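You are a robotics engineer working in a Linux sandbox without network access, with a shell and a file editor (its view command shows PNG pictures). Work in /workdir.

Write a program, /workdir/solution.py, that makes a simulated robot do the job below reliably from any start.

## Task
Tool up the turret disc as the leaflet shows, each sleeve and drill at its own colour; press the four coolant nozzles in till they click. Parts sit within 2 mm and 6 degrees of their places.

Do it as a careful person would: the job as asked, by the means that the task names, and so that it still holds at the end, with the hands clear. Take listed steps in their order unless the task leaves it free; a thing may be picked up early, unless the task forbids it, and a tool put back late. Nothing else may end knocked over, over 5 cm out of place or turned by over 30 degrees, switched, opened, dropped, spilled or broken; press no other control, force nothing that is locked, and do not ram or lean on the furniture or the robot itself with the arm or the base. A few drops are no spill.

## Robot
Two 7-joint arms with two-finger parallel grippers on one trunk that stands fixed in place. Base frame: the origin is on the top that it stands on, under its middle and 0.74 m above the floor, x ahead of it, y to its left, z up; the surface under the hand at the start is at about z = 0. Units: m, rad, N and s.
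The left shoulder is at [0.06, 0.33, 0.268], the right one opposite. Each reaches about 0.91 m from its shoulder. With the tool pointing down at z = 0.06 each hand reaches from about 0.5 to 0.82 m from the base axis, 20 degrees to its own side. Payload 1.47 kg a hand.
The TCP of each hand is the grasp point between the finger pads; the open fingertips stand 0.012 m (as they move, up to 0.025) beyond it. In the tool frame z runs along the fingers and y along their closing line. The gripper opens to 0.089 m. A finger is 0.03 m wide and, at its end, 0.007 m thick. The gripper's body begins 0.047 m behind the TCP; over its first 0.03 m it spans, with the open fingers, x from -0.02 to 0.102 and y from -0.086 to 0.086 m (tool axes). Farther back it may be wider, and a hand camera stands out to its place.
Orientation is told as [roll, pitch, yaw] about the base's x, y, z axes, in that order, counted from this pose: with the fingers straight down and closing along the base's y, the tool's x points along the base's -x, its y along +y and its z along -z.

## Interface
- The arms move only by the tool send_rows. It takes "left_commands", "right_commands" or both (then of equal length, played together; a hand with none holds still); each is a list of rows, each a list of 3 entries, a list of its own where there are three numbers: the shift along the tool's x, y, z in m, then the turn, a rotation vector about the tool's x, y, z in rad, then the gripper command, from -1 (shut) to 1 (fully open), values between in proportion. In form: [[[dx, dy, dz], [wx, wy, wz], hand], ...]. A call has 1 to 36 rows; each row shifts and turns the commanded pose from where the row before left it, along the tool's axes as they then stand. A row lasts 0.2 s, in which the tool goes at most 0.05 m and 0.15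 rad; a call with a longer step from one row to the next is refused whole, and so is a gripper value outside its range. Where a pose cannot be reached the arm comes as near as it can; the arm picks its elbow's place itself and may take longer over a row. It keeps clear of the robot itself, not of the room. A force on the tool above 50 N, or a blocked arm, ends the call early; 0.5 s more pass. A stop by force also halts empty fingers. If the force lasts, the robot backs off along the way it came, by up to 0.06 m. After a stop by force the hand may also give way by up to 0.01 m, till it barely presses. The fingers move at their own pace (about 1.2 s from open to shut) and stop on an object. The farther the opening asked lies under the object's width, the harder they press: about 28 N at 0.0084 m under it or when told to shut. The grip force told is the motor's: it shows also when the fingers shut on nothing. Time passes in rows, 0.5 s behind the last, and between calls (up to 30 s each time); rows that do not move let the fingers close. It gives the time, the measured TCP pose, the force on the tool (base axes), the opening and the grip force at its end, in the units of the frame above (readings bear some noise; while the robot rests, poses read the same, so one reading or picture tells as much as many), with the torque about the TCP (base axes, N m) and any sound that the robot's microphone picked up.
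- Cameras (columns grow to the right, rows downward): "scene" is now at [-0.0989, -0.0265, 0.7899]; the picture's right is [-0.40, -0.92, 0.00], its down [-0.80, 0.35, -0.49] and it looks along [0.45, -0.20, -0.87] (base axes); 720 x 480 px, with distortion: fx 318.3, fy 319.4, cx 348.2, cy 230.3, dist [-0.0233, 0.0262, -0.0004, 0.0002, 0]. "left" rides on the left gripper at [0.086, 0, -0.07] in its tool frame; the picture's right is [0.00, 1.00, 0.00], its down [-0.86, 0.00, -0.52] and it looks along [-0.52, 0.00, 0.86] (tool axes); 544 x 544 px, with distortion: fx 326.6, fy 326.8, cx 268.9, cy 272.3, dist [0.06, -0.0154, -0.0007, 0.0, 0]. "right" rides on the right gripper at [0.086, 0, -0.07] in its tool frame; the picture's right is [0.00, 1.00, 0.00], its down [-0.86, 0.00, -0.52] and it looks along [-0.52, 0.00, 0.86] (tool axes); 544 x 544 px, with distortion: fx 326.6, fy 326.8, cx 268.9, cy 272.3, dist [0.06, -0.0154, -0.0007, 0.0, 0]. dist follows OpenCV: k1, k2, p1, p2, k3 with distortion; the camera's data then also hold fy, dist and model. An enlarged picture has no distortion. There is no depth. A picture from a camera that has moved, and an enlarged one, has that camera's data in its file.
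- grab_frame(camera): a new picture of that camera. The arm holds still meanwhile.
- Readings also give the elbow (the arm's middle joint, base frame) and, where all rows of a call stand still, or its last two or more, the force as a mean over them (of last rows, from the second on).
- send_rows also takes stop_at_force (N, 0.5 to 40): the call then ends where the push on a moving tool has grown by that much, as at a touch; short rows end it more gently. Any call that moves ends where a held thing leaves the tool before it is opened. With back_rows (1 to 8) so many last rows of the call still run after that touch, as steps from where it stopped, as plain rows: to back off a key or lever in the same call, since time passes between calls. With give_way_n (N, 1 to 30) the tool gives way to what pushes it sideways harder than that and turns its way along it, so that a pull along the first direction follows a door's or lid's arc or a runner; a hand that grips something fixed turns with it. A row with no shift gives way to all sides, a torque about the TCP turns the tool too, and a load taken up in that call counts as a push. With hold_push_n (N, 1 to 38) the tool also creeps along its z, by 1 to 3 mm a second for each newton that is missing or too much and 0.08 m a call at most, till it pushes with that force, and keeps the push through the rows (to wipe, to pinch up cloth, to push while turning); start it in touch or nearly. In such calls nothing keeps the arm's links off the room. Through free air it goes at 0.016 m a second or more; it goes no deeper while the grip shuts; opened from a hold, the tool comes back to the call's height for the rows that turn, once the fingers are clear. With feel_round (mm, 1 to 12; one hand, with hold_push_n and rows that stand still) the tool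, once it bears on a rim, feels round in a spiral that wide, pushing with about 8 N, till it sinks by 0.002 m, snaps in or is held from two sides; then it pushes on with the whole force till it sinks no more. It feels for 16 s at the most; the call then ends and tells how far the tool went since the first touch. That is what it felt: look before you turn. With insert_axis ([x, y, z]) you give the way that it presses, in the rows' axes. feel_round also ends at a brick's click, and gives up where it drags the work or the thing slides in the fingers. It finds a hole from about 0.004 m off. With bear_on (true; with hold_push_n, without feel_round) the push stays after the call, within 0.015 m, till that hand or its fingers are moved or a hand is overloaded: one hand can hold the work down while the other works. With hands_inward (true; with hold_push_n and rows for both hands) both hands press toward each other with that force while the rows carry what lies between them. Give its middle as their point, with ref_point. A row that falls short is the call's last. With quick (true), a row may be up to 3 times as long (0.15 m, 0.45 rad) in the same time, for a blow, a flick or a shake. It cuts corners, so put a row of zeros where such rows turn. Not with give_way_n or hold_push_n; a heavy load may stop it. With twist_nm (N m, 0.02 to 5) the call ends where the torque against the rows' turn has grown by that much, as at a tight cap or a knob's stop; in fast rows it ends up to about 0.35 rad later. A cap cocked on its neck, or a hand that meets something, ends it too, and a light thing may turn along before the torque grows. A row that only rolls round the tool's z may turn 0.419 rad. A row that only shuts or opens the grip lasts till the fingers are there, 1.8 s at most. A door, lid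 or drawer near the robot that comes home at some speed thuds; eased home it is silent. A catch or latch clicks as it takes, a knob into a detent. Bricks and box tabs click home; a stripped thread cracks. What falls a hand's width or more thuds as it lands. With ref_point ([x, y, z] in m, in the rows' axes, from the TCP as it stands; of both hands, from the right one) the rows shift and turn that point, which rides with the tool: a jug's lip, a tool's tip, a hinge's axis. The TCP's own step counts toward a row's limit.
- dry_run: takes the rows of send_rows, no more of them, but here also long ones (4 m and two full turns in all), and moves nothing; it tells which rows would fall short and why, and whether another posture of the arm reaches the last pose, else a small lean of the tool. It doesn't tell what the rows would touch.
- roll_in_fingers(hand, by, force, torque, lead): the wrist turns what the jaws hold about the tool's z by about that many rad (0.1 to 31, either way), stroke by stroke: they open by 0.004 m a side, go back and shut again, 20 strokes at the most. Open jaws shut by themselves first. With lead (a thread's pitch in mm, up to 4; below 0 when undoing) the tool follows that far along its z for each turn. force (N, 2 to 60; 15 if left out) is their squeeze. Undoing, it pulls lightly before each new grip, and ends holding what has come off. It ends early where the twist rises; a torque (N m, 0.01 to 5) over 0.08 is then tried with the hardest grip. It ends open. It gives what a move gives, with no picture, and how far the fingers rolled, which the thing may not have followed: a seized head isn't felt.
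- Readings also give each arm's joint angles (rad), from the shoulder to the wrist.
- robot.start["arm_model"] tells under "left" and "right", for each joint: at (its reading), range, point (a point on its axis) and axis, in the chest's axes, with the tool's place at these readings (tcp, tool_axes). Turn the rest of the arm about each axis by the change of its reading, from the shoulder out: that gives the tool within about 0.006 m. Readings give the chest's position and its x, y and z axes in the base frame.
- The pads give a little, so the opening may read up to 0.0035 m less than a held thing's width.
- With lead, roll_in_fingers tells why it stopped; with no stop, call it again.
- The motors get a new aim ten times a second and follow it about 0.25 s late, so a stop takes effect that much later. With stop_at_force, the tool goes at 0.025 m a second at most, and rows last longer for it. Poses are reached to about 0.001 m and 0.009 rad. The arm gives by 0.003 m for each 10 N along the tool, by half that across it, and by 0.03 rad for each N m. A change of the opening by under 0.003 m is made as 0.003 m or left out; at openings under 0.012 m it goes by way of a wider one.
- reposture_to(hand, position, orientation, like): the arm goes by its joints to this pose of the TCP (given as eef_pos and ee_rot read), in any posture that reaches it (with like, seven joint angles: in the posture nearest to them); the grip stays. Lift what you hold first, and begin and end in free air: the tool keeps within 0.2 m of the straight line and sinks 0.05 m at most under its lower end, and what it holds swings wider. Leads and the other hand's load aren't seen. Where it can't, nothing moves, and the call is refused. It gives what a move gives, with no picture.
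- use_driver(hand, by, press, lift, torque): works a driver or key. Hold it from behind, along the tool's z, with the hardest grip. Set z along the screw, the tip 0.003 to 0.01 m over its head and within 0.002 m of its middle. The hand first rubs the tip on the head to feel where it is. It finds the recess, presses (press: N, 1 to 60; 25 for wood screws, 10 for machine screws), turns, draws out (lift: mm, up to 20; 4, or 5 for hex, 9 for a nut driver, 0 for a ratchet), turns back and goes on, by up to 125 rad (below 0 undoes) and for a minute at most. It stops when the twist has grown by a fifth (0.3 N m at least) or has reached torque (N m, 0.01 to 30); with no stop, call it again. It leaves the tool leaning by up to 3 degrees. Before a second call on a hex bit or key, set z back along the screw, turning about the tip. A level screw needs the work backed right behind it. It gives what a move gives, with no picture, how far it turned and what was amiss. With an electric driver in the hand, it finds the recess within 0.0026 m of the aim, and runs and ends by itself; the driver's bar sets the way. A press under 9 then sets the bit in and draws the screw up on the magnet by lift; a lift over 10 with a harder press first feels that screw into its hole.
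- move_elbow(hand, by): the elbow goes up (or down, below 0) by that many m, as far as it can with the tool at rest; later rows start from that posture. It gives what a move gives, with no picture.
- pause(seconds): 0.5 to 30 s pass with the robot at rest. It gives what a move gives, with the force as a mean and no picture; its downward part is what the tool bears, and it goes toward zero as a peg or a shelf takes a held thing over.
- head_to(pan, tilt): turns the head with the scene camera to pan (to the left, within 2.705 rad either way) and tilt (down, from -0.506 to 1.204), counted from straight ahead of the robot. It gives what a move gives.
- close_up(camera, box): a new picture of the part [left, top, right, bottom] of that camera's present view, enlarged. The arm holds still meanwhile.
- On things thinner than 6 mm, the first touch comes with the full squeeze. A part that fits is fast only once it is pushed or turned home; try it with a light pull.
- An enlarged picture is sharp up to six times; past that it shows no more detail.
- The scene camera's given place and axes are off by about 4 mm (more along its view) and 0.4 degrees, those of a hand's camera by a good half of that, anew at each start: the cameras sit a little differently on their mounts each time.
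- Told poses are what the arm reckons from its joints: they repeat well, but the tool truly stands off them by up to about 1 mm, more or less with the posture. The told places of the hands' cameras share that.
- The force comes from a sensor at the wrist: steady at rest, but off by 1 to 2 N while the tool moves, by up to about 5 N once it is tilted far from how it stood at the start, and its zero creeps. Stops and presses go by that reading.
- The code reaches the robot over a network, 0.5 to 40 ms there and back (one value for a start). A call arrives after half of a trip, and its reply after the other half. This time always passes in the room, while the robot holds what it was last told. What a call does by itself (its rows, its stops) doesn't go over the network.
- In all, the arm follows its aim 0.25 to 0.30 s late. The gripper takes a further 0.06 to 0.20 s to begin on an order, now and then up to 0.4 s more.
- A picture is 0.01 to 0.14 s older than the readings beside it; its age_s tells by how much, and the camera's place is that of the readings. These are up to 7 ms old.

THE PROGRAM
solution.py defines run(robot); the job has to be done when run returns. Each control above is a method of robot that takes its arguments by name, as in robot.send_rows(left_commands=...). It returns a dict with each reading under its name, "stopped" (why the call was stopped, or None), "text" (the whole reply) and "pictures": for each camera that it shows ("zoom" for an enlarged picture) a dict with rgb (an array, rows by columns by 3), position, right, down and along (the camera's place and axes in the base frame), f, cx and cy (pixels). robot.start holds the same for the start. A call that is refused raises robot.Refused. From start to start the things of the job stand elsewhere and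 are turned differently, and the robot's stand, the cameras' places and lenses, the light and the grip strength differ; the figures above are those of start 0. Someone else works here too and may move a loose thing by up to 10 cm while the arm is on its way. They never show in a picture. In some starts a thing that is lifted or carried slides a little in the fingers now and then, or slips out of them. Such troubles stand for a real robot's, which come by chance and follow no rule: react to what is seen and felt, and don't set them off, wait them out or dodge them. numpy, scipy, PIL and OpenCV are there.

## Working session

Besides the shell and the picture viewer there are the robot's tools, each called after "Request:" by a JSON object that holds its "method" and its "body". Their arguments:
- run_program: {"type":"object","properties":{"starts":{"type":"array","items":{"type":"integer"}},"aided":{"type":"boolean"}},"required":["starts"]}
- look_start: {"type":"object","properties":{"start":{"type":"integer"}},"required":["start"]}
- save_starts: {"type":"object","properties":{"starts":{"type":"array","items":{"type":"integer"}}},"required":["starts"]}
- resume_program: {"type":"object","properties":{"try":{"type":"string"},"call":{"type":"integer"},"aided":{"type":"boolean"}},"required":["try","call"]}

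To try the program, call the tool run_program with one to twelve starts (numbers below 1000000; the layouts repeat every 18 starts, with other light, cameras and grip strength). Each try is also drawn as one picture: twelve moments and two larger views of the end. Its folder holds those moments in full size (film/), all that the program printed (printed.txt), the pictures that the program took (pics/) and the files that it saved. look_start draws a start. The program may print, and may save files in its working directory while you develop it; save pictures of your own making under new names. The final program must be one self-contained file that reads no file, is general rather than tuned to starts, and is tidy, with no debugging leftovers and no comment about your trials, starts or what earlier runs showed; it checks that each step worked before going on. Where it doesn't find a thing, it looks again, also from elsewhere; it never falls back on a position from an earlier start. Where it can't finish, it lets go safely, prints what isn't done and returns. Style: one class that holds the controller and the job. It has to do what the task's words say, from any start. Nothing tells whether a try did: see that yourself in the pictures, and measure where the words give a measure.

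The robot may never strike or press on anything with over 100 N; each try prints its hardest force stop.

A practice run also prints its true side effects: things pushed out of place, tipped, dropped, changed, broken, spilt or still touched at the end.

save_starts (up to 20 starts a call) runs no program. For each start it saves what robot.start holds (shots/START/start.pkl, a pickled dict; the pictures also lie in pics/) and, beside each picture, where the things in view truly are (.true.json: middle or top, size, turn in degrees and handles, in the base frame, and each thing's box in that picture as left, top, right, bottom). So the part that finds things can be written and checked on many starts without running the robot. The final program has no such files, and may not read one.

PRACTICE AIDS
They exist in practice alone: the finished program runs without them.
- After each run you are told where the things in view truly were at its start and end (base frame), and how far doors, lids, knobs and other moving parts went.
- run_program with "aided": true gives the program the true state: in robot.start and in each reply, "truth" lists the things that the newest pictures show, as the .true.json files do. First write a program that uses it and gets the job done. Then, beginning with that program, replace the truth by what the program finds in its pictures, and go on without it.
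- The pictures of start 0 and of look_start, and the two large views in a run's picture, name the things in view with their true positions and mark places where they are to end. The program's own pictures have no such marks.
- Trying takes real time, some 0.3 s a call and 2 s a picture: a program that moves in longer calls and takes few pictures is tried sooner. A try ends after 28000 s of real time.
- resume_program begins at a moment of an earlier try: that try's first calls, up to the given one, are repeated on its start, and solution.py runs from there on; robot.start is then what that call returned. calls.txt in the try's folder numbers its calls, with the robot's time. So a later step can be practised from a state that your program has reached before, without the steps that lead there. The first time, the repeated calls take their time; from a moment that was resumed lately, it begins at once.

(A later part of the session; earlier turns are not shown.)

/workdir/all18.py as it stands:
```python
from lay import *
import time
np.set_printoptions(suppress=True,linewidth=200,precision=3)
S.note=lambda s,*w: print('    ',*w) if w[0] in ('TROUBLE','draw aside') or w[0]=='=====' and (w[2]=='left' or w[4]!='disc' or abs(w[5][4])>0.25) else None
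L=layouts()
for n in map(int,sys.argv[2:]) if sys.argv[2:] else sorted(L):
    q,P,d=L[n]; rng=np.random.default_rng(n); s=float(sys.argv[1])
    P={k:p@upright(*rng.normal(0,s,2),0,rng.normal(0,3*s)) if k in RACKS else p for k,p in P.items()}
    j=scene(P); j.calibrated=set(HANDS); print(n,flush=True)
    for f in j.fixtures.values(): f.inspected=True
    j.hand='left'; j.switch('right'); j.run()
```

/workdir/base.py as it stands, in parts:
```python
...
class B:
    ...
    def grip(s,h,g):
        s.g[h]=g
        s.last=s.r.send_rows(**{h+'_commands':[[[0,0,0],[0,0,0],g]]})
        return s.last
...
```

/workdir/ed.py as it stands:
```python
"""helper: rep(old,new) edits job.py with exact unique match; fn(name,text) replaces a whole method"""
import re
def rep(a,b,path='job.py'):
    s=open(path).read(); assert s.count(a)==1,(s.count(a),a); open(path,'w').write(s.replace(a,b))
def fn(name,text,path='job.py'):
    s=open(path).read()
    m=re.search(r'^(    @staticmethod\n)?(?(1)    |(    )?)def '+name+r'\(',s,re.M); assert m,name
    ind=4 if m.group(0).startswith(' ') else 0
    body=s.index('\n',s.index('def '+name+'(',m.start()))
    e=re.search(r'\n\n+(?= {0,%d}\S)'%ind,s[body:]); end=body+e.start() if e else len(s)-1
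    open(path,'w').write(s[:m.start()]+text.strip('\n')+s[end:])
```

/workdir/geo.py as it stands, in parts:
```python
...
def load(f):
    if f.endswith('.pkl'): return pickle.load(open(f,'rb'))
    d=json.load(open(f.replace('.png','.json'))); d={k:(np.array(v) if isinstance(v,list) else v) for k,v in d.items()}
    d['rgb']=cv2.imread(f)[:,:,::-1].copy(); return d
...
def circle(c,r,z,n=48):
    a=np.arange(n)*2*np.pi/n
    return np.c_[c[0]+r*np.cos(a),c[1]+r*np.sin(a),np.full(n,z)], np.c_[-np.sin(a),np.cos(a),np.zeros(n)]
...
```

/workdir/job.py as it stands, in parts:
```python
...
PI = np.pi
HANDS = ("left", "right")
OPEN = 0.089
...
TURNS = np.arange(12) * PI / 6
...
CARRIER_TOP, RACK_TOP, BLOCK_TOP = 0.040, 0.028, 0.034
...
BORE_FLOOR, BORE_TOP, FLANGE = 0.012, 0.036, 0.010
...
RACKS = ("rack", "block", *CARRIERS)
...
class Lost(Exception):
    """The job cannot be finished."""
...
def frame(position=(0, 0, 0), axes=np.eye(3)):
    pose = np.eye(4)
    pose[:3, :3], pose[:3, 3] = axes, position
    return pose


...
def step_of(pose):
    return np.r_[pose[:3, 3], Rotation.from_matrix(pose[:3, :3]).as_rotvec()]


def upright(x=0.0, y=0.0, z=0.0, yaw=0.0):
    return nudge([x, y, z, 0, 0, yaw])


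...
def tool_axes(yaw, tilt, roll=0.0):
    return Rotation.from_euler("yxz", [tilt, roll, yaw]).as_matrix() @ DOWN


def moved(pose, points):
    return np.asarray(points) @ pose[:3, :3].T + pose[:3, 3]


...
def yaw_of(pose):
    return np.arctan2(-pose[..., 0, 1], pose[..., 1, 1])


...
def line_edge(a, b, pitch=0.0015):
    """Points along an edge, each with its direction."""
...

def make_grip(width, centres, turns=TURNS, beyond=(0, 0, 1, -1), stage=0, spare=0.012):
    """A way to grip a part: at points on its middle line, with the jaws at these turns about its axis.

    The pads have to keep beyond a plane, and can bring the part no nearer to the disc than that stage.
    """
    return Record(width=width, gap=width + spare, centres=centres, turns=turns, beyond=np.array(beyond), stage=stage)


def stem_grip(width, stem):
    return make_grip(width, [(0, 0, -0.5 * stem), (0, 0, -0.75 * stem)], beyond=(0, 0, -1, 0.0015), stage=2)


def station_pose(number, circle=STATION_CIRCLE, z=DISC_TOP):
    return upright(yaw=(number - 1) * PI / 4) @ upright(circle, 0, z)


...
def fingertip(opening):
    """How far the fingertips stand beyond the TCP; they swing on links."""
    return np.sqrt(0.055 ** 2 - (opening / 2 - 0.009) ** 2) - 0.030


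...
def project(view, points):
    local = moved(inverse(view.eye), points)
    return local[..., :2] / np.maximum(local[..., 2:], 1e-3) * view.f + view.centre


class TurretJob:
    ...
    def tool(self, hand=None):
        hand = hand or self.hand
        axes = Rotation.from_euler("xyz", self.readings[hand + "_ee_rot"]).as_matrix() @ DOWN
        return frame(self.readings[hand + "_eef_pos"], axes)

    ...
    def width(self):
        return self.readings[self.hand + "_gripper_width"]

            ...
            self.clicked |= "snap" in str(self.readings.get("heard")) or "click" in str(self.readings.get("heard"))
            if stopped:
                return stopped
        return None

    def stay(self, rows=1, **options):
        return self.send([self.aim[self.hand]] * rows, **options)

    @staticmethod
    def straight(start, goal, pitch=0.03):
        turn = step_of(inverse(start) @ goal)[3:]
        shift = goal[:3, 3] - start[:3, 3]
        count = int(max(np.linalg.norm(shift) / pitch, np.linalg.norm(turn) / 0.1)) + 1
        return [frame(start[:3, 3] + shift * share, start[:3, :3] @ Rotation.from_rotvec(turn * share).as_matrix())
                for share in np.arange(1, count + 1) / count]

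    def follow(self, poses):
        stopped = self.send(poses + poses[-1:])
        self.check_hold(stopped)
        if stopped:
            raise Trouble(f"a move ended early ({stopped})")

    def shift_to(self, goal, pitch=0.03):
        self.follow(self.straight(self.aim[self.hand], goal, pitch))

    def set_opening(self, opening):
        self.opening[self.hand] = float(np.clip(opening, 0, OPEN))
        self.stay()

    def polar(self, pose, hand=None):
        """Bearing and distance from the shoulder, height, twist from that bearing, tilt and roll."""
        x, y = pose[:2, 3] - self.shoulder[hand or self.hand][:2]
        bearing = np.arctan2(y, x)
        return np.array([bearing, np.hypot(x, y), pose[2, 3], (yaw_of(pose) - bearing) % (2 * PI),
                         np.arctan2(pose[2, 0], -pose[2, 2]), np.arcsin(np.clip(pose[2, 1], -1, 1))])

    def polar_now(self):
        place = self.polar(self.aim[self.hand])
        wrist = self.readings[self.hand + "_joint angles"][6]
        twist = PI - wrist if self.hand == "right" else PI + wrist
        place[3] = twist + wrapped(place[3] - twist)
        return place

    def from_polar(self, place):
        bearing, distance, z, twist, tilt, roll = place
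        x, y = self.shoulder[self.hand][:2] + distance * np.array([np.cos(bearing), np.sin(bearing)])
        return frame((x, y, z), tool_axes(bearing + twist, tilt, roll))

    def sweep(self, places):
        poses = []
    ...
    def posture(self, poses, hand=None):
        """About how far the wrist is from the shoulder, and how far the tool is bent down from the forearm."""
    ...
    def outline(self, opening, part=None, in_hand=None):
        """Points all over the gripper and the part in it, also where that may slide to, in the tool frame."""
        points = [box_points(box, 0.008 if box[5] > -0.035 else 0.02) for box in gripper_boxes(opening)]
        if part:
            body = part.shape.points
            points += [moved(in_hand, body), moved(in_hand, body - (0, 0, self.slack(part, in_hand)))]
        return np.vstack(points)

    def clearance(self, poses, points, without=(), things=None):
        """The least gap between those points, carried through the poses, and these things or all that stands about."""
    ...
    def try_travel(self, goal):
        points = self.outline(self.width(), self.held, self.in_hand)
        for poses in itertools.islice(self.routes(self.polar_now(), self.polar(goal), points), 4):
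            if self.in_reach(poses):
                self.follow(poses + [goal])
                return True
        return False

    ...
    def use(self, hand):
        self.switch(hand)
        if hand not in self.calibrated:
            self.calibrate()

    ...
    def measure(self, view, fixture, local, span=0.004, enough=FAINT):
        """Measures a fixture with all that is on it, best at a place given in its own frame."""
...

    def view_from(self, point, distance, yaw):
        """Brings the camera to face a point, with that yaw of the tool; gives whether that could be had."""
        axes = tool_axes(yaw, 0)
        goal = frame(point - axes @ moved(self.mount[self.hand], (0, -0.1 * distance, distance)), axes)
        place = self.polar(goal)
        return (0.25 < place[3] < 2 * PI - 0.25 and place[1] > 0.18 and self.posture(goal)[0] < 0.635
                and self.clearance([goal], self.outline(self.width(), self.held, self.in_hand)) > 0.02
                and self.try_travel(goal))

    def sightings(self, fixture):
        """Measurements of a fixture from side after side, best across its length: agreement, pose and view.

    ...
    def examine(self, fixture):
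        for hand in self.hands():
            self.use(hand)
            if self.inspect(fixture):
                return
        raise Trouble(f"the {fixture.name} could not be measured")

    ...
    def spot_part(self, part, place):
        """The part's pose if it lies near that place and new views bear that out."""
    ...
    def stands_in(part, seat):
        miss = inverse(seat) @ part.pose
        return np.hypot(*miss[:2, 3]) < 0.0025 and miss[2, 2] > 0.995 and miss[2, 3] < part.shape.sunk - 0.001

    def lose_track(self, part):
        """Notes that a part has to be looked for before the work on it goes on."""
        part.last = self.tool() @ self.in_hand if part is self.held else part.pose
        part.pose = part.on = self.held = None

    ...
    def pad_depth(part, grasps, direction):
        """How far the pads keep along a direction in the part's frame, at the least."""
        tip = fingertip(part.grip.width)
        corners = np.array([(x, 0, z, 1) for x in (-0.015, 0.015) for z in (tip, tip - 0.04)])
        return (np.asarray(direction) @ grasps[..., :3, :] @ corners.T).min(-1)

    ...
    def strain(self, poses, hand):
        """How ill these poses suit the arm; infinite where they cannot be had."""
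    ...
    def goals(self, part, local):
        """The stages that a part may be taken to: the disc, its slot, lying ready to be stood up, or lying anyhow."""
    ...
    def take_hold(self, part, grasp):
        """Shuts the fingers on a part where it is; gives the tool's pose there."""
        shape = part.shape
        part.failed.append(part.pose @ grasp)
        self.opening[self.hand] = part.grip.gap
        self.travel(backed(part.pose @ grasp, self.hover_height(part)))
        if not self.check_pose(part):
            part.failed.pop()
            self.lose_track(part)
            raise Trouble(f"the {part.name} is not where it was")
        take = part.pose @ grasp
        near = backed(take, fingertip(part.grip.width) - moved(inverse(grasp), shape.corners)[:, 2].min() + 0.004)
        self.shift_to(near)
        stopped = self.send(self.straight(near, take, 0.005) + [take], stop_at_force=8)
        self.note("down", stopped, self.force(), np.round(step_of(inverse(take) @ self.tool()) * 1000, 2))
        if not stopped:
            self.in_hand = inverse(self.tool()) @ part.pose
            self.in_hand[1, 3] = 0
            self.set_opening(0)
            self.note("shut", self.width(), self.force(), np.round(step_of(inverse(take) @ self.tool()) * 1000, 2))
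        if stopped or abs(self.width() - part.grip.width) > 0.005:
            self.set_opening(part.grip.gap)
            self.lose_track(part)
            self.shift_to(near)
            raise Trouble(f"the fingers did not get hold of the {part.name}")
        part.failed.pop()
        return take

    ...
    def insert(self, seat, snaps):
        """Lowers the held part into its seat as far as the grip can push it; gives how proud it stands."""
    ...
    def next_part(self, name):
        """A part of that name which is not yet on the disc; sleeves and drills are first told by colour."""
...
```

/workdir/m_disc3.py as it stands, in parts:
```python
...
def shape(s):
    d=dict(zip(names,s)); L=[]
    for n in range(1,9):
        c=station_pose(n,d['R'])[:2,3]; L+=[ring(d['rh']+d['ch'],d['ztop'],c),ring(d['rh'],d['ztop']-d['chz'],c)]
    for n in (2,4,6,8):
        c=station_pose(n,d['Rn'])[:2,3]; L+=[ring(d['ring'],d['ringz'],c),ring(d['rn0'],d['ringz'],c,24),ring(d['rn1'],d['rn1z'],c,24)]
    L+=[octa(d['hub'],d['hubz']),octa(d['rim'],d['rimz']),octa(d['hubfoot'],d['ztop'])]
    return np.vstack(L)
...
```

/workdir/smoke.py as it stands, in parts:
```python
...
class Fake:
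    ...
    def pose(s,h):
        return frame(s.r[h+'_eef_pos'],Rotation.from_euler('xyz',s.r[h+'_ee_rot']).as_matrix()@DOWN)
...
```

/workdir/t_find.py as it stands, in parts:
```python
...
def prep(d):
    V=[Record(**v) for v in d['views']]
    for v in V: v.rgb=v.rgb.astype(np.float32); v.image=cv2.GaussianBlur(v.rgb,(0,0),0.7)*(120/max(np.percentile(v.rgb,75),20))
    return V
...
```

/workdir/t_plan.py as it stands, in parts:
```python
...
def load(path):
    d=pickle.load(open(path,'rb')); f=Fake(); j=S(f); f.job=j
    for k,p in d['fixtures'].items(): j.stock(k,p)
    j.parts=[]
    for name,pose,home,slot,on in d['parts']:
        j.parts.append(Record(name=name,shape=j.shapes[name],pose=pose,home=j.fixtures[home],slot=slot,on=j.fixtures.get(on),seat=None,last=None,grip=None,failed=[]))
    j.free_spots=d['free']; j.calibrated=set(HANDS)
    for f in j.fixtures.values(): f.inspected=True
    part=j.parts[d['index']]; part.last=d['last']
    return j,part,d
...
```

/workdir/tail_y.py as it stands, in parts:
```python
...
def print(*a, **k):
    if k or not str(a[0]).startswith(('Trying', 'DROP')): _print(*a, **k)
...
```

View /workdir/v/a.png

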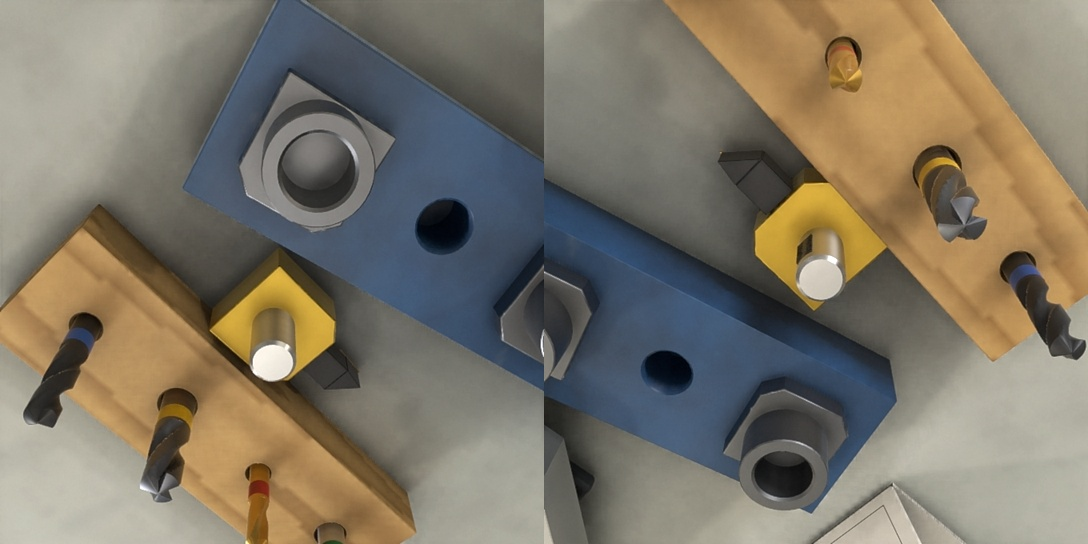

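```bash
cd /workdir && cat > /tmp/t1.py <<'EOF'
import sys; sys.path.insert(0,'/workdir')
from t_find import *
j,part,d=load('runs/033_start14/search_101.pkl'); j.__class__=F; V=prep(d); j.out=[]
b=j.fixtures['block']; p0=b.pose
print(j.measure(V[0],b,upright(z=BLOCK_TOP),0.02),step_of(inverse(p0)@b.pose))
j.V=[V[:2],V[:2]]
print(j.spot_part(part,d['place'])); print(j.out)
EOF
python3 /tmp/t1.py
```

```text
0.5106382978723404 [-0.007 -0.003 -0.002  0.    -0.     0.059]
[[-0.999  0.034 -0.015  0.423]
 [ 0.034  0.999  0.006  0.057]
 [ 0.015  0.006 -1.     0.024]
 [ 0.     0.     0.     1.   ]]
[('spotted', 'gold holder', array([0.436, 0.042, 0.05 ]), np.float64(0.31), np.float64(0.83), array([0.423, 0.057, 0.023, 0.056, 3.134, 0.01 ])), ('confirmed', np.float64(0.28), np.float64(0.78), array([ 0.423,  0.057,  0.024, -0.053, -3.126, -0.01 ]), np.float64(-1.0))]
```

```bash
cd /workdir && cp job.py job_v11.py && cat > /tmp/e4.py <<'EOF'
import sys; sys.path.insert(0,'/workdir')
from ed import *
fn('search','''
    @staticmethod
    def search_places(part):
        """Where a part was last known, then its slot, then places farther and farther round."""
        last = part.last[:2, 3]
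        yield last
        slot = (part.home.pose @ part.slot)[:2, 3]
        if np.linalg.norm(slot - last) > 0.03:
            yield slot
        for shift in sorted(itertools.product(range(-3, 4), repeat=2), key=np.linalg.norm)[1:37]:
            yield last + 0.085 * np.array(shift)

    def search(self, part):
        """Looks for a part with one hand and then the other; the racks that it may lie by are measured anew."""
        self.opening[self.hand] = OPEN
        unmeasured = list(RACKS)
        for hand in sorted(HANDS, key=lambda hand: hand != self.hand):
            for place in self.search_places(part):
                for name in [n for n in unmeasured if np.linalg.norm(self.fixtures[n].pose[:2, 3] - place) < 0.2]:
                    unmeasured.remove(name)
                    self.examine(self.fixtures[name])
                self.use(hand)
                part.pose = self.spot_part(part, place)
                if part.pose is None:
                    continue
                if not part.shape.keyed:
                    part.pose = part.pose @ upright(yaw=np.arctan2(part.pose[2, 1], part.pose[2, 0]))
                slot = part.home.pose @ part.slot
                miss = inverse(slot) @ part.pose
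                if self.stands_in(part, slot) and miss[2, 3] < 0.004:
                    part.on, part.pose = part.home, slot @ upright(yaw=yaw_of(miss))
                return
        raise Lost(f"the {part.name} is nowhere to be seen")
''')
fn('view_from','''
    def view_from(self, point, distance, yaw):
        """Brings the camera about to face a point, with that yaw of the tool; gives whether that could be had."""
        axes = tool_axes(yaw, 0)
        place = self.polar(frame(point - axes @ moved(self.mount[self.hand], (0, -0.1 * distance, distance)), axes))
        place[1] += np.clip(np.clip(place[1], 0.21, 0.64) - place[1], -0.06, 0.1)
        goal = self.from_polar(place)
        return (0.25 < place[3] < 2 * PI - 0.25 and place[1] > 0.18 and self.posture(goal)[0] < 0.635
                and self.clearance([goal], self.outline(self.width(), self.held, self.in_hand)) > 0.02
                and self.try_travel(goal))
''')
fn('make_grip','''
def make_grip(width, centres, turns=TURNS, beyond=(0, 0, 1, -1), stage=0, spare=0.012, roll=0.0):
    """A way to grip a part: at points on its middle line, with the jaws at these turns about its axis.

    The pads have to keep beyond a plane, and can bring the part no nearer to the disc than that stage.
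    The jaws close across the axis, unless they are rolled from there.
    """
    return Record(width=width, gap=width + spare, centres=centres, turns=turns, beyond=np.array(beyond), stage=stage,
                  roll=roll)
''')
rep('''def station_pose(number''','''def end_grip(stem, top, spare=0.012):
    return make_grip(stem + top, [(0, 0, (top - stem) / 2)], (0,), stage=2, spare=spare, roll=PI / 2)


def station_pose(number''')
EOF
python3 /tmp/e4.py; grep -n "grips=\|stem_grip\|grip.turns" job.py
```

```text
177:def stem_grip(width, stem):
205:            grips=[make_grip(0.015, [(0, 0, 0.0075), (0, 0, 0.01)])]),
210:            grips=[make_grip(0.034, [(0, 0, 0.0075)]), stem_grip(0.02, 0.022)]),
216:            grips=[make_grip(0.039, [(0, 0, 0.0255), (0, 0, 0.03)], beyond=(0, 0, 1, BORE_FLOOR + 0.0015)),
217:                   make_grip(0.046, [(0, 0, 0.006)], (0, PI), stage=1), stem_grip(0.02, 0.034)])}
225:            grips=[make_grip(0.046, [(0, 0, 0.014)], (0, PI), spare=0.007), stem_grip(0.02, 0.034),
233:            grips=[make_grip(0.034, [(0, 0, 0.0055)]), stem_grip(0.025, 0.021)])
238:            grips=[make_grip(2 * radius, [(0, 0, z) for z in np.linspace(length - 0.018, 0.012, 4)])])
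1242:            turn, tilt = np.array(list(itertools.product(part.grip.turns, tilts))).T
1252:        for turn, tilt in itertools.product(grip.turns, np.radians(np.arange(-180, 180, 12))):
```

```bash
cd /workdir && cat > /tmp/e5.py <<'EOF'
import sys; sys.path.insert(0,'/workdir')
from ed import *
fn('make_grip','''
def make_grip(width, centres, turns=TURNS, beyond=(0, 0, 1, -1), stage=0, spare=0.012, rolls=(0,)):
    """A way to grip a part: at points on its middle line, with the jaws at these turns about its axis.

    The pads have to keep beyond a plane, and can bring the part no nearer to the disc than that stage.
    The jaws close across the axis unless they are rolled from there.
    """
    return Record(width=width, gap=width + spare, centres=centres, turns=turns, rolls=rolls,
                  beyond=np.array(beyond), stage=stage)
''')
fn('end_grip','''
def end_grip(stem, top):
    return make_grip(stem + top, [(0, 0, (top - stem) / 2)], (0,), stage=2, rolls=(PI / 2, -PI / 2))
''')
rep("grips=[make_grip(0.015, [(0, 0, 0.0075), (0, 0, 0.01)])]),","grips=[make_grip(0.015, [(0, 0, 0.0075), (0, 0, 0.01)]), end_grip(0.007, 0.026)]),")
rep("stem_grip(0.02, 0.022)]),","stem_grip(0.02, 0.022), end_grip(0.022, 0.014)]),")
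rep("(0, PI), stage=1), stem_grip(0.02, 0.034)])}","(0, PI), stage=1), stem_grip(0.02, 0.034),\n                   end_grip(0.034, BORE_TOP)])}")
rep('''spare=0.007), stem_grip(0.02, 0.034),
                   make_grip(0.016,''','''spare=0.007), end_grip(0.034, 0.0257),
                   stem_grip(0.02, 0.034), make_grip(0.016,''')
rep("stem_grip(0.025, 0.021)])","stem_grip(0.025, 0.021), end_grip(0.021, FLANGE)])")
rep('''        for turn, tilt in itertools.product(grip.turns, np.radians(np.arange(-180, 180, 12))):
            axes = tool_axes(turn, tilt)''','''        for turn, tilt, roll in itertools.product(grip.turns, np.radians(np.arange(-180, 180, 12)), grip.rolls):
            axes = tool_axes(turn, tilt, roll)''')
rep('''            self.in_hand[1, 3] = 0
''','''            self.in_hand[1, 3] -= moved(self.in_hand, part.grip.centres[0])[1]
''')
EOF
python3 /tmp/e5.py; python3 t_plan.py runs/034_start37/search_054.pkl runs/033_start16/search_036.pkl runs/033_start6/search_087.pkl runs/033_start6/search_105.pkl runs/033_start6/search_195.pkl; cat > /tmp/t2.py <<'EOF'
import sys; sys.path.insert(0,'/workdir')
from t_find import *
ims=[]
for path in sys.argv[1:]:
    j,part,d=load(path); V=prep(d); part.pose=d['pose']; L=j.fixtures['leaflet']
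    print(moved(inverse(L.pose),part.pose[:3,3]), j.clearance([part.pose],part.shape.corners+0,things=[L]))
    row=[]
    for v in V:
        im=v.rgb[:,:,::-1].astype(np.uint8).copy()
        for u,w in project(v,moved(L.pose,line_edge((-.21,-.097,0),(.21,-.097,0))[:,:3])): cv2.circle(im,(int(u),int(w)),1,(0,0,255),-1)
        row.append(im)
    ims.append(np.hstack(row))
cv2.imwrite('v/a.png',np.vstack(ims))
EOF
python3 /tmp/t2.py runs/034_start37/search_054.pkl runs/033_start16/search_036.pkl
```

```text
runs/034_start37/search_054.pkl nozzle up 0.01 [ 0.541 -0.07   0.007] free 6
===== nozzle right to table [0.51 0.54 0.03 0.15 0.1  0.01] [-0.42  0.48  0.03  3.04  0.1   0.  ] 2 0.033 0.0
   t 5.6
runs/033_start6/search_087.pkl gold holder up -0.0 [ 0.464 -0.094  0.02 ] free 4
===== gold holder right to gold carrier [0.58 0.47 0.08 1.68 0.94 0.  ] [ 0.91  0.47  0.07  3.98 -0.63 -0.  ] 1 0.016 0.0085
   t 0.7
runs/033_start6/search_105.pkl gold holder up -0.0 [ 0.178 -0.748  0.02 ] free 4
===== gold holder right to gold carrier [-1.24  0.43  0.07  1.77  1.15  0.  ] [ 0.69  0.43  0.07  1.59 -0.42  0.  ] 1 0.016 0.0042
   t 1.3
[ 0.121 -0.108  0.007] -0.00013542351096784786
[ 0.308 -0.414  0.027] 0.019560664711151053Traceback (most recent call last):
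  File "/workdir/t_plan.py", line 17, in <module>
    j,part,d=load(path)
             ~~~~^^^^^^
  File "/workdir/t_plan.py", line 10, in load
    j.parts.append(Record(name=name,shape=j.shapes[name],pose=pose,home=j.fixtures[home],slot=slot,on=j.fixtures.get(on),seat=None,last=None,grip=None,failed=[]))
                                          ~~~~~~~~^^^^^^
KeyError: 'junk'
Traceback (most recent call last):
  File "/tmp/t2.py", line 13, in <module>
    cv2.imwrite('v/a.png',np.vstack(ims))
                          ~~~~~~~~~^^^^^
ValueError: all the input array dimensions except for the concatenation axis must match exactly, but along dimension 1, the array at index 0 has size 2176 and the array at index 1 has size 1088
```

View /workdir/v/a.png

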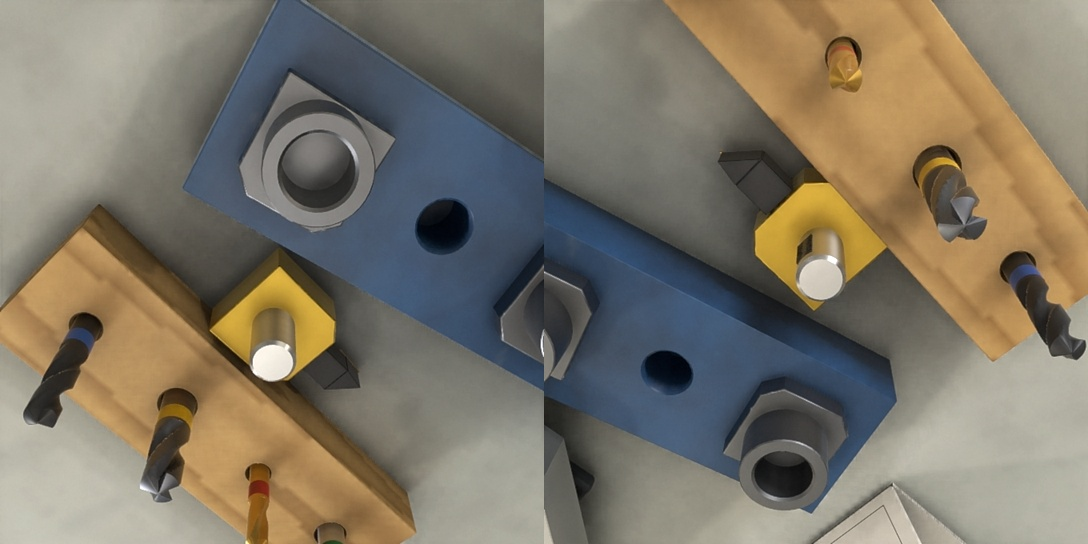

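```bash
cd /workdir && sed -i "s/    for name,pose,home,slot,on in d\['parts'\]:/    for name,pose,home,slot,on in d['parts']:\n        name='gold holder' if name=='junk' else name/" t_plan.py && ./build && python3 all18.py 0.002 1 | tail -3
```

```text
1
     draw aside boring holder orange carrier -0.0020721841380013095 [ 0.008 -0.006] 0.007836371458740443
```

Request:
{"method": "run_program", "body": {"starts": [37], "aided": true}}

```text
start 37: the program ran to its end; ended at 846 s after 733 calls; force stops 0; side effects: none; picture: runs/035_start37/film.png
truly, at the start (base frame, m): black roughing holder middle [0.435, -0.278, 0.035], turned -47.0 degrees; silver finishing holder middle [0.142, -0.012, 0.035], turned 122.0 degrees; gold threading holder middle [0.248, 0.052, 0.035], turned 122.0 degrees; orange blanking stopper middle [0.515, -0.182, 0.036], turned -47.0 degrees; boring holder middle [0.203, 0.007, 0.041], turned 122.0 degrees; boring holder middle [0.308, 0.073, 0.041], turned 122.0 degrees; boring holder middle [0.381, -0.311, 0.041], turned -47.0 degrees; boring holder middle [0.472, -0.227, 0.041], turned -47.0 degrees; green reducing sleeve middle [0.646, -0.304, 0.023], turned -36.0 degrees; machine reamer middle [0.02, 0.114, 0.063], turned -47.0 degrees; red reducing sleeve middle [0.679, -0.259, 0.023], turned -36.0 degrees; spotting drill middle [0.062, 0.152, 0.049], turned -47.0 degrees; yellow reducing sleeve middle [0.712, -0.214, 0.023], turned -36.0 degrees; core drill middle [0.103, 0.19, 0.054], turned -47.0 degrees; blue reducing sleeve middle [0.613, -0.349, 0.023], turned -36.0 degrees; stub drill middle [0.144, 0.228, 0.059], turned -47.0 degrees
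truly, at the end (base frame, m): black roughing holder middle [0.256, -0.197, 0.065], turned -135.0 degrees; silver finishing holder middle [0.411, -0.199, 0.065], turned -45.0 degrees; gold threading holder middle [0.255, -0.042, 0.065], turned 135.0 degrees; orange blanking stopper middle [0.397, -0.055, 0.066], turned -39.0 degrees; boring holder middle [0.237, -0.12, 0.071], turned -179.0 degrees; boring holder middle [0.333, -0.215, 0.071], turned -89.0 degrees; boring holder middle [0.428, -0.12, 0.071], turned 0.0 degrees; boring holder middle [0.332, -0.025, 0.071], turned 90.0 degrees; green reducing sleeve middle [0.333, -0.028, 0.101], turned 0.0 degrees; machine reamer middle [0.332, -0.028, 0.137], turned 30.0 degrees; red reducing sleeve middle [0.332, -0.213, 0.101], turned -30.0 degrees; yellow reducing sleeve middle [0.241, -0.12, 0.101], turned -6.0 degrees; core drill middle [0.241, -0.12, 0.128], turned -29.0 degrees; blue reducing sleeve middle [0.425, -0.12, 0.101], turned 0.0 degrees; stub drill middle [0.425, -0.12, 0.133], turned -60.0 degrees; coolant nozzle middle [0.333, -0.174, 0.088], turned 4.0 degrees
```

```bash
cd /workdir && ls runs/034_start37/states; sed -n 194,199p runs/034_start37/calls.txt | cut -c1-150; cat > RESUME <<'EOF'
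/workdir/runs/034_start37/states/0186.pkl
job.readings = robot.pause(seconds=0.5); job.robot.n = 198; job.aim[job.hand] = job.tool()
p = job.next_part('nozzle'); p.pose = upright(0.507, -0.086, 0.138); job.lose_track(p); job.todo = job.todo[:1]
EOF
```

```text
0029.pkl
0118.pkl
0152.pkl
0186.pkl
194 275.4 s send_rows
195 275.4 s dry_run
196 278.1 s send_rows
197 280.2 s send_rows
198 280.3 s dry_run
199 282.6 s send_rows
```

Request:
{"method": "resume_program", "body": {"try": "034_start37", "call": 197}}

```text
start 37: the program ran to its end; ended at 427 s after 44 calls; force stops 0; side effects: none; picture: runs/036_start37/film.png
truly, at the start (base frame, m): black roughing holder middle [0.435, -0.278, 0.035], turned -47.0 degrees; silver finishing holder middle [0.142, -0.012, 0.035], turned 122.0 degrees; gold threading holder middle [0.248, 0.052, 0.035], turned 122.0 degrees; orange blanking stopper middle [0.515, -0.182, 0.036], turned -47.0 degrees; boring holder middle [0.203, 0.007, 0.041], turned 122.0 degrees; boring holder middle [0.308, 0.073, 0.041], turned 122.0 degrees; boring holder middle [0.381, -0.311, 0.041], turned -47.0 degrees; boring holder middle [0.472, -0.227, 0.041], turned -47.0 degrees; green reducing sleeve middle [0.646, -0.304, 0.023], turned -36.0 degrees; machine reamer middle [0.02, 0.114, 0.063], turned -47.0 degrees; red reducing sleeve middle [0.679, -0.259, 0.023], turned -36.0 degrees; spotting drill middle [0.062, 0.152, 0.049], turned -47.0 degrees; yellow reducing sleeve middle [0.712, -0.214, 0.023], turned -36.0 degrees; core drill middle [0.103, 0.19, 0.054], turned -47.0 degrees; blue reducing sleeve middle [0.613, -0.349, 0.023], turned -36.0 degrees; stub drill middle [0.144, 0.228, 0.059],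 turned -47.0 degrees
truly, at the end (base frame, m): black roughing holder middle [0.438, -0.281, 0.035], turned -49.0 degrees; silver finishing holder middle [0.142, -0.012, 0.035], turned 122.0 degrees; gold threading holder middle [0.248, 0.052, 0.035], turned 122.0 degrees; orange blanking stopper middle [0.521, -0.187, 0.036], turned -49.0 degrees; boring holder middle [0.203, 0.007, 0.041], turned 122.0 degrees; boring holder middle [0.308, 0.073, 0.041], turned 122.0 degrees; boring holder middle [0.383, -0.312, 0.041], turned -49.0 degrees; boring holder middle [0.478, -0.231, 0.041], turned -47.0 degrees; green reducing sleeve middle [0.646, -0.304, 0.023], turned -36.0 degrees; machine reamer middle [0.02, 0.114, 0.063], turned -47.0 degrees; red reducing sleeve middle [0.679, -0.259, 0.023], turned -36.0 degrees; spotting drill middle [0.062, 0.152, 0.049], turned -47.0 degrees; yellow reducing sleeve middle [0.712, -0.214, 0.023], turned -36.0 degrees; core drill middle [0.103, 0.19, 0.054], turned -47.0 degrees; blue reducing sleeve middle [0.613, -0.349, 0.023], turned -36.0 degrees; stub drill middle [0.144, 0.228, 0.059], turned -47.0 degrees
Stopped, as neither hand can move the nozzle. Not done: nozzle.
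```

```bash
cd /workdir && cat runs/036_start37/log.txt | cut -c1-170; tail -8 runs/036_start37/replies.txt | cut -c1-330
```

```text
[284s c201 v40] respot orange carrier [-0.008 -0.004  0.002 -0.     0.     0.   ]
[284s c202 v41] fit orange carrier 1661 0.77 [-0.01 -0.15  0.1  -0.36  4.86 -1.49]
[284s c203 v42] fit orange carrier 1661 0.78 [ 7.93  3.72 -1.46  0.06  4.65 -1.37]
[296s c209 v44] spotted nozzle [ 0.507 -0.086  0.05 ] 0.07 0.43 [ 0.518 -0.001  0.057  2.332 -0.876  1.391]
[323s c212 v45] respot rack [-0.002  0.002  0.001 -0.     0.     0.   ]
[323s c213 v46] fit rack 1329 0.9 [ 0.19  0.16 -0.49  0.43  3.21  0.09]
[323s c214 v47] fit rack 1329 0.89 [ 2.33 -1.92 -1.78  0.15  3.17 -0.59]
[337s c220 v49] fit nozzle 169 0.15 [-1.85  2.03  0.73 -0.66 -0.1   0.  ]
[337s c220 v49] spotted nozzle [ 0.752 -0.244  0.05 ] -0.0 0.0 [ 0.507 -0.086  0.138  0.     0.     0.   ]
[355s c226 v51] spotted nozzle [ 0.422 -0.086  0.11 ] -0.0 0.29 [ 0.513 -0.094  0.162 -0.161 -0.318 -0.005]
[388s c232 v53] spotted nozzle [ 0.507 -0.171  0.05 ] 0.41 0.81 [ 0.541 -0.069  0.006 -0.396 -1.587 -1.034]
[415s c238 v55] confirmed 0.37 0.76 [ 0.541 -0.069  0.007 -0.407 -1.629 -1.026] -0.01
[427s c241 v55] real time 158.23958897590637 cpu 74.145860607
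231 send_rows right {'right_commands': 27} 387.5 [0.4928, -0.1299, 0.2511] [0.005, 0.0, -1.23] F [-0.2, -0.4, -0.1] w 0.0888 0.0 j [-0.19, 0.007, 0.625, 1.969, -0.005, 1.162, -1.473] None []
233 dry_run right {'right_commands': 19} None None None F None w None None j None None ['every row is in reach']
234 send_rows right {'right_commands': 21} 408.7 [0.5778, -0.0738, 0.2081] [-0.002, -0.002, 2.868] F [-0.2, 0.1, -0.4] w 0.0888 0.0 j [0.126, 0.405, 0.405, 1.602, -0.168, 1.169, 0.84] None []
236 dry_run right {'right_commands': 25} None None None F None w None None j None None ['every row is in reach']
237 send_rows right {'right_commands': 27} 414.7 [0.4938, -0.0495, 0.2077] [0.0, -0.007, -0.269] F [0.3, 0.0, -0.1] w 0.0888 0.0 j [-0.326, 0.29, 0.993, 1.888, -0.276, 1.103, -2.1] None []
239 send_rows right {'right_commands': 6} 420.1 [0.4928, -0.0494, 0.3502] [0.0, -0.007, -0.269] F [0.0, 0.0, -0.1] w 0.0888 0.0 j [-0.307, 0.225, 1.018, 1.531, -0.197, 1.489, -2.157] None []
240 send_rows right {'right_commands': 26} 425.9 [0.1488, -0.6479, 0.3801] [0.004, 0.0, -2.297] F [-0.2, -0.1, 0.0] w 0.0888 0.1 j [-1.347, -0.483, 0.033, 2.061, 0.017, 1.56, -2.161] None []
241 move_elbow right {'hand': 'right', 'by': 0.3} 426.7 [0.1492, -0.6479, 0.3799] [0.002, 0.0, -2.297] F [0.0, -0.1, 0.0] w 0.0888 0.0 j [-1.346, -0.482, 0.035, 2.061, 0.017, 1.56, -2.161] None ['right hand out of reach, approached as far as the arm can: row 1']
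```

```bash
cd /workdir && python3 /tmp/t2.py runs/036_start37/search_055.pkl; python3 - <<'EOF'
import json,glob
for f in glob.glob('/workdir/shots/1/pics/*.true.json'):
    d=json.load(open(f)); 
    for x in (d if isinstance(d,list) else d.get('things',d)):
        if 'leaf' in str(x) or 'turret' in str(x): print(x)
EOF
```

```text
[ 0.121 -0.107  0.007] -4.137773499251346e-05
```

View /workdir/v/a.png

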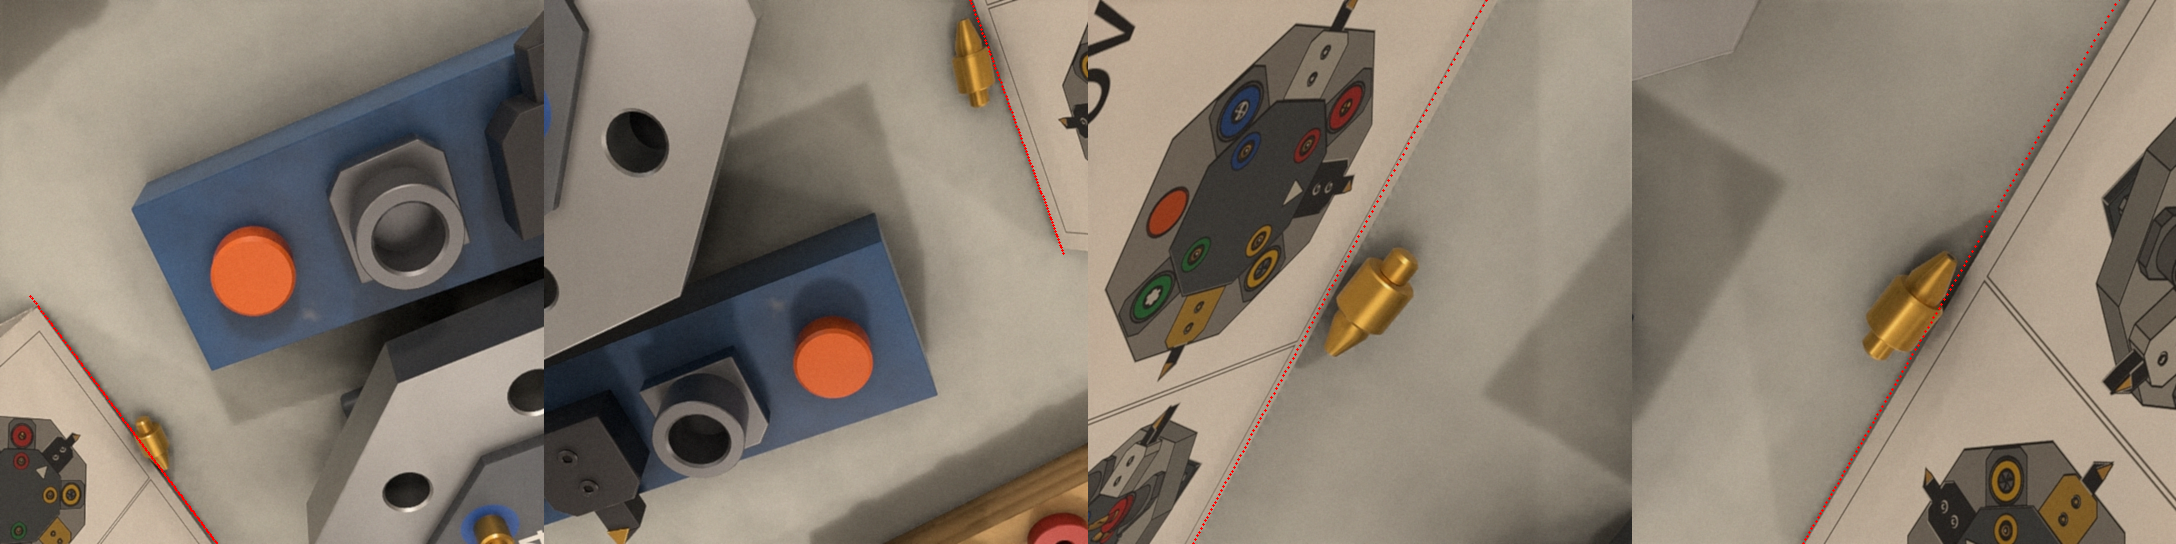

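```bash
cd /workdir && cat > /tmp/e6.py <<'EOF'
import sys; sys.path.insert(0,'/workdir')
from ed import *
fn('slanted_grasps','''
    def slanted_grasps(self, part):
        """Grasps from all round on a part that leans or lies; a light one may be taken with the very pad's edge."""
        grip, grasps, drawbacks = part.grip, [], []
        least = 0.004 if part.shape.keyed else 0.002
        spots = list(itertools.product(np.linspace(-1, 1, 7) * (0.015 - least), {least, 0.004, 0.008, 0.014}))
        for turn, tilt, roll in itertools.product(grip.turns, np.radians(np.arange(-180, 180, 9)), grip.rolls):
            axes = tool_axes(turn, tilt, roll)
            closing, pointing = part.pose[2, :3] @ axes[:, 1:]
            if pointing < -0.3 and abs(closing) < (0.8 if part.shape.keyed else 0.3):
                for centre, (across, deep) in itertools.product(grip.centres, spots):
                    grasps.append(frame(centre - axes @ (across, 0, fingertip(grip.width) - deep), axes))
                    drawbacks.append(0.005 / min(0.015 - abs(across), deep))
        grasps = np.reshape(grasps, (-1, 4, 4))
        depths = (inverse(grasps)[:, 2, :3] @ part.shape.corners.T).min(1) + inverse(grasps)[:, 2, 3]
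        fits = (self.pad_depth(part, grasps, grip.beyond[:3]) >= grip.beyond[3]) & (depths > -0.04)
        return grasps[fits], np.array(drawbacks)[fits]
''')
EOF
python3 /tmp/e6.py; python3 t_plan.py runs/034_start37/search_054.pkl runs/036_start37/search_055.pkl runs/033_start6/search_087.pkl runs/033_start6/search_105.pkl runs/033_start6/search_195.pkl
cat > /tmp/t3.py <<'EOF'
import sys; sys.path.insert(0,'/workdir')
from t_plan import *
for path in ('runs/033_start6/search_087.pkl','runs/033_start6/search_105.pkl'):
    j,part,d=load(path); part.pose=d['pose']; j.hand='right'
    local=next(l for st in j.todo for n,l in st if n==part.name); goals=j.goals(part,local)
    print('slot turns',[round(float(yaw_of(p)),2) for p in goals[1].places])
    part.grip=part.shape.grips[0]; g,dr=j.slanted_grasps(part); print(len(g))
    pts=np.vstack([j.outline(part.grip.gap), j.outline(part.grip.width)])
    takes=j.takes(part,g,dr,'right',pts); print('takes',[(round(c,1),round(x[2,2],2)) for c,x in takes])
    for goal in goals[:2]:
      for c,x in takes:
        print(goal.stage,round(x[2,2],2),[(round(float(j.strain(goal.on.pose@p@x,'right')),1),round(float(j.clearance([goal.on.pose@p@x],pts,[part])),3)) for p in goal.places])
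EOF
python3 /tmp/t3.py | cut -c1-200
```

```text
runs/034_start37/search_054.pkl nozzle up 0.01 [ 0.541 -0.07   0.007] free 6
===== nozzle right to table [ 0.51  0.53  0.03  0.16 -0.    0.01] [-0.19  0.45  0.03  2.8  -0.    0.  ] 2 0.033 0.0
   t 11.4
runs/036_start37/search_055.pkl nozzle up -0.01 [ 0.541 -0.069  0.007] free 6
===== nozzle right to table [ 0.51  0.53  0.03  0.15 -0.   -0.01] [-0.19  0.45  0.03  2.8  -0.    0.  ] 2 0.033 0.0
   t 11.3
runs/033_start6/search_087.pkl gold holder up -0.0 [ 0.464 -0.094  0.02 ] free 4
===== gold holder right to gold carrier [0.58 0.47 0.08 1.68 0.94 0.  ] [ 0.91  0.47  0.07  3.98 -0.63 -0.  ] 1 0.016 0.0085
   t 1.0
runs/033_start6/search_105.pkl gold holder up -0.0 [ 0.178 -0.748  0.02 ] free 4
===== gold holder right to gold carrier [-1.24  0.43  0.08  1.77  1.1   0.  ] [ 0.94  0.44  0.07  4.48 -0.47 -0.  ] 1 0.016 0.0054
   t 2.4
runs/033_start6/search_195.pkl black holder up -1.0 [ 0.233 -0.495  0.024] free 4
===== black holder right to table [-0.72  0.24  0.03  1.15 -0.   -0.01] [1.39 0.44 0.03 1.23 0.   0.  ] 3 0.046 0.0235
   t 24.0
slot turns [-0.0, 0.52, 2.62, 3.14, -2.62, -0.52]
546
takes []
slot turns [-0.0, 0.52, 2.62, 3.14, -2.62, -0.52]
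546
takes [(np.float64(1.1), np.float64(-0.59)), (np.float64(1.0), np.float64(-0.31)), (np.float64(1.0), np.float64(-0.31)), (np.float64(1.0), np.float64(0.45)), (np.float64(1.0), np.float64(0.45)), (np.f
0 -0.59 [(0.5, -0.009)]
0 -0.31 [(1.4, -0.014)]
0 -0.31 [(1.4, -0.01)]
0 0.45 [(inf, -0.097)]
0 0.45 [(inf, -0.097)]
0 -0.45 [(0.9, -0.01)]
0 -0.45 [(0.9, -0.01)]
0 0.71 [(inf, -0.165)]
0 -0.71 [(0.3, -0.007)]
0 0.59 [(inf, -0.134)]
0 0.59 [(inf, -0.134)]
0 0.81 [(inf, -0.191)]
0 -0.81 [(0.1, -0.006)]
0 -0.0 [(inf, -0.012)]
0 -0.0 [(inf, -0.047)]
0 0.16 [(inf, -0.044)]
0 0.16 [(inf, -0.008)]
0 -0.16 [(inf, -0.033)]
0 -0.16 [(inf, -0.012)]
0 0.31 [(inf, -0.059)]
0 0.31 [(inf, -0.053)]
0 0.89 [(inf, -0.209)]
0 0.95 [(inf, -0.221)]
1 -0.59 [(0.5, -0.006), (0.5, -0.006), (inf, -0.032), (inf, -0.032), (0.5, -0.006), (1.9, -0.006)]
1 -0.31 [(2.2, -0.044), (1.4, -0.044), (inf, -0.044), (inf, -0.044), (1.4, -0.044), (inf, -0.044)]
1 -0.31 [(2.2, -0.011), (1.4, -0.011), (inf, -0.035), (inf, -0.035), (1.4, -0.033), (inf, -0.011)]
1 0.45 [(inf, -0.127), (inf, -0.127), (inf, -0.127), (inf, -0.127), (inf, -0.127), (inf, -0.127)]
1 0.45 [(inf, -0.127), (inf, -0.127), (inf, -0.127), (inf, -0.127), (inf, -0.127), (inf, -0.127)]
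1 -0.45 [(0.9, -0.026), (0.9, -0.026), (inf, -0.032), (inf, -0.032), (0.9, -0.026), (inf, -0.026)]
1 -0.45 [(0.9, -0.01), (0.9, -0.01), (inf, -0.029), (inf, -0.029), (0.9, -0.029), (inf, -0.01)]
1 0.71 [(inf, -0.195), (inf, -0.195), (inf, -0.195), (inf, -0.195), (inf, -0.195), (inf, -0.195)]
1 -0.71 [(0.3, -0.016), (0.3, -0.011), (inf, -0.032), (inf, -0.032), (0.3, -0.007), (0.3, -0.016)]
1 0.59 [(inf, -0.164), (inf, -0.164), (inf, -0.164), (inf, -0.164), (inf, -0.164), (inf, -0.164)]
1 0.59 [(inf, -0.164), (inf, -0.164), (inf, -0.164), (inf, -0.164), (inf, -0.164), (inf, -0.164)]
1 0.81 [(inf, -0.221), (inf, -0.221), (inf, -0.221), (inf, -0.221), (inf, -0.221), (inf, -0.221)]
1 -0.81 [(0.1, -0.006), (0.1, -0.006), (inf, -0.032), (inf, -0.032), (0.1, -0.006), (0.1, -0.006)]
1 -0.0 [(inf, -0.013), (inf, -0.013), (inf, -0.027), (inf, -0.027), (inf, -0.028), (inf, -0.013)]
1 -0.0 [(inf, -0.077), (inf, -0.077), (inf, -0.077), (inf, -0.077), (inf, -0.077), (inf, -0.077)]
1 0.16 [(inf, -0.074), (inf, -0.074), (inf, -0.074), (inf, -0.074), (inf, -0.074), (inf, -0.074)]
1 0.16 [(inf, -0.038), (inf, -0.038), (inf, -0.038), (inf, -0.038), (inf, -0.038), (inf, -0.038)]
1 -0.16 [(inf, -0.063), (inf, -0.063), (inf, -0.063), (inf, -0.063), (inf, -0.063), (inf, -0.063)]
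1 -0.16 [(inf, -0.012), (inf, -0.012), (inf, -0.034), (inf, -0.034), (inf, -0.034), (inf, -0.012)]
1 0.31 [(inf, -0.089), (inf, -0.089), (inf, -0.089), (inf, -0.089), (inf, -0.089), (inf, -0.089)]
1 0.31 [(inf, -0.083), (inf, -0.083), (inf, -0.083), (inf, -0.083), (inf, -0.083), (inf, -0.083)]
1 0.89 [(inf, -0.239), (inf, -0.239), (inf, -0.239), (inf, -0.239), (inf, -0.239), (inf, -0.239)]
1 0.95 [(inf, -0.251), (inf, -0.251), (inf, -0.251), (inf, -0.251), (inf, -0.251), (inf, -0.251)]
```

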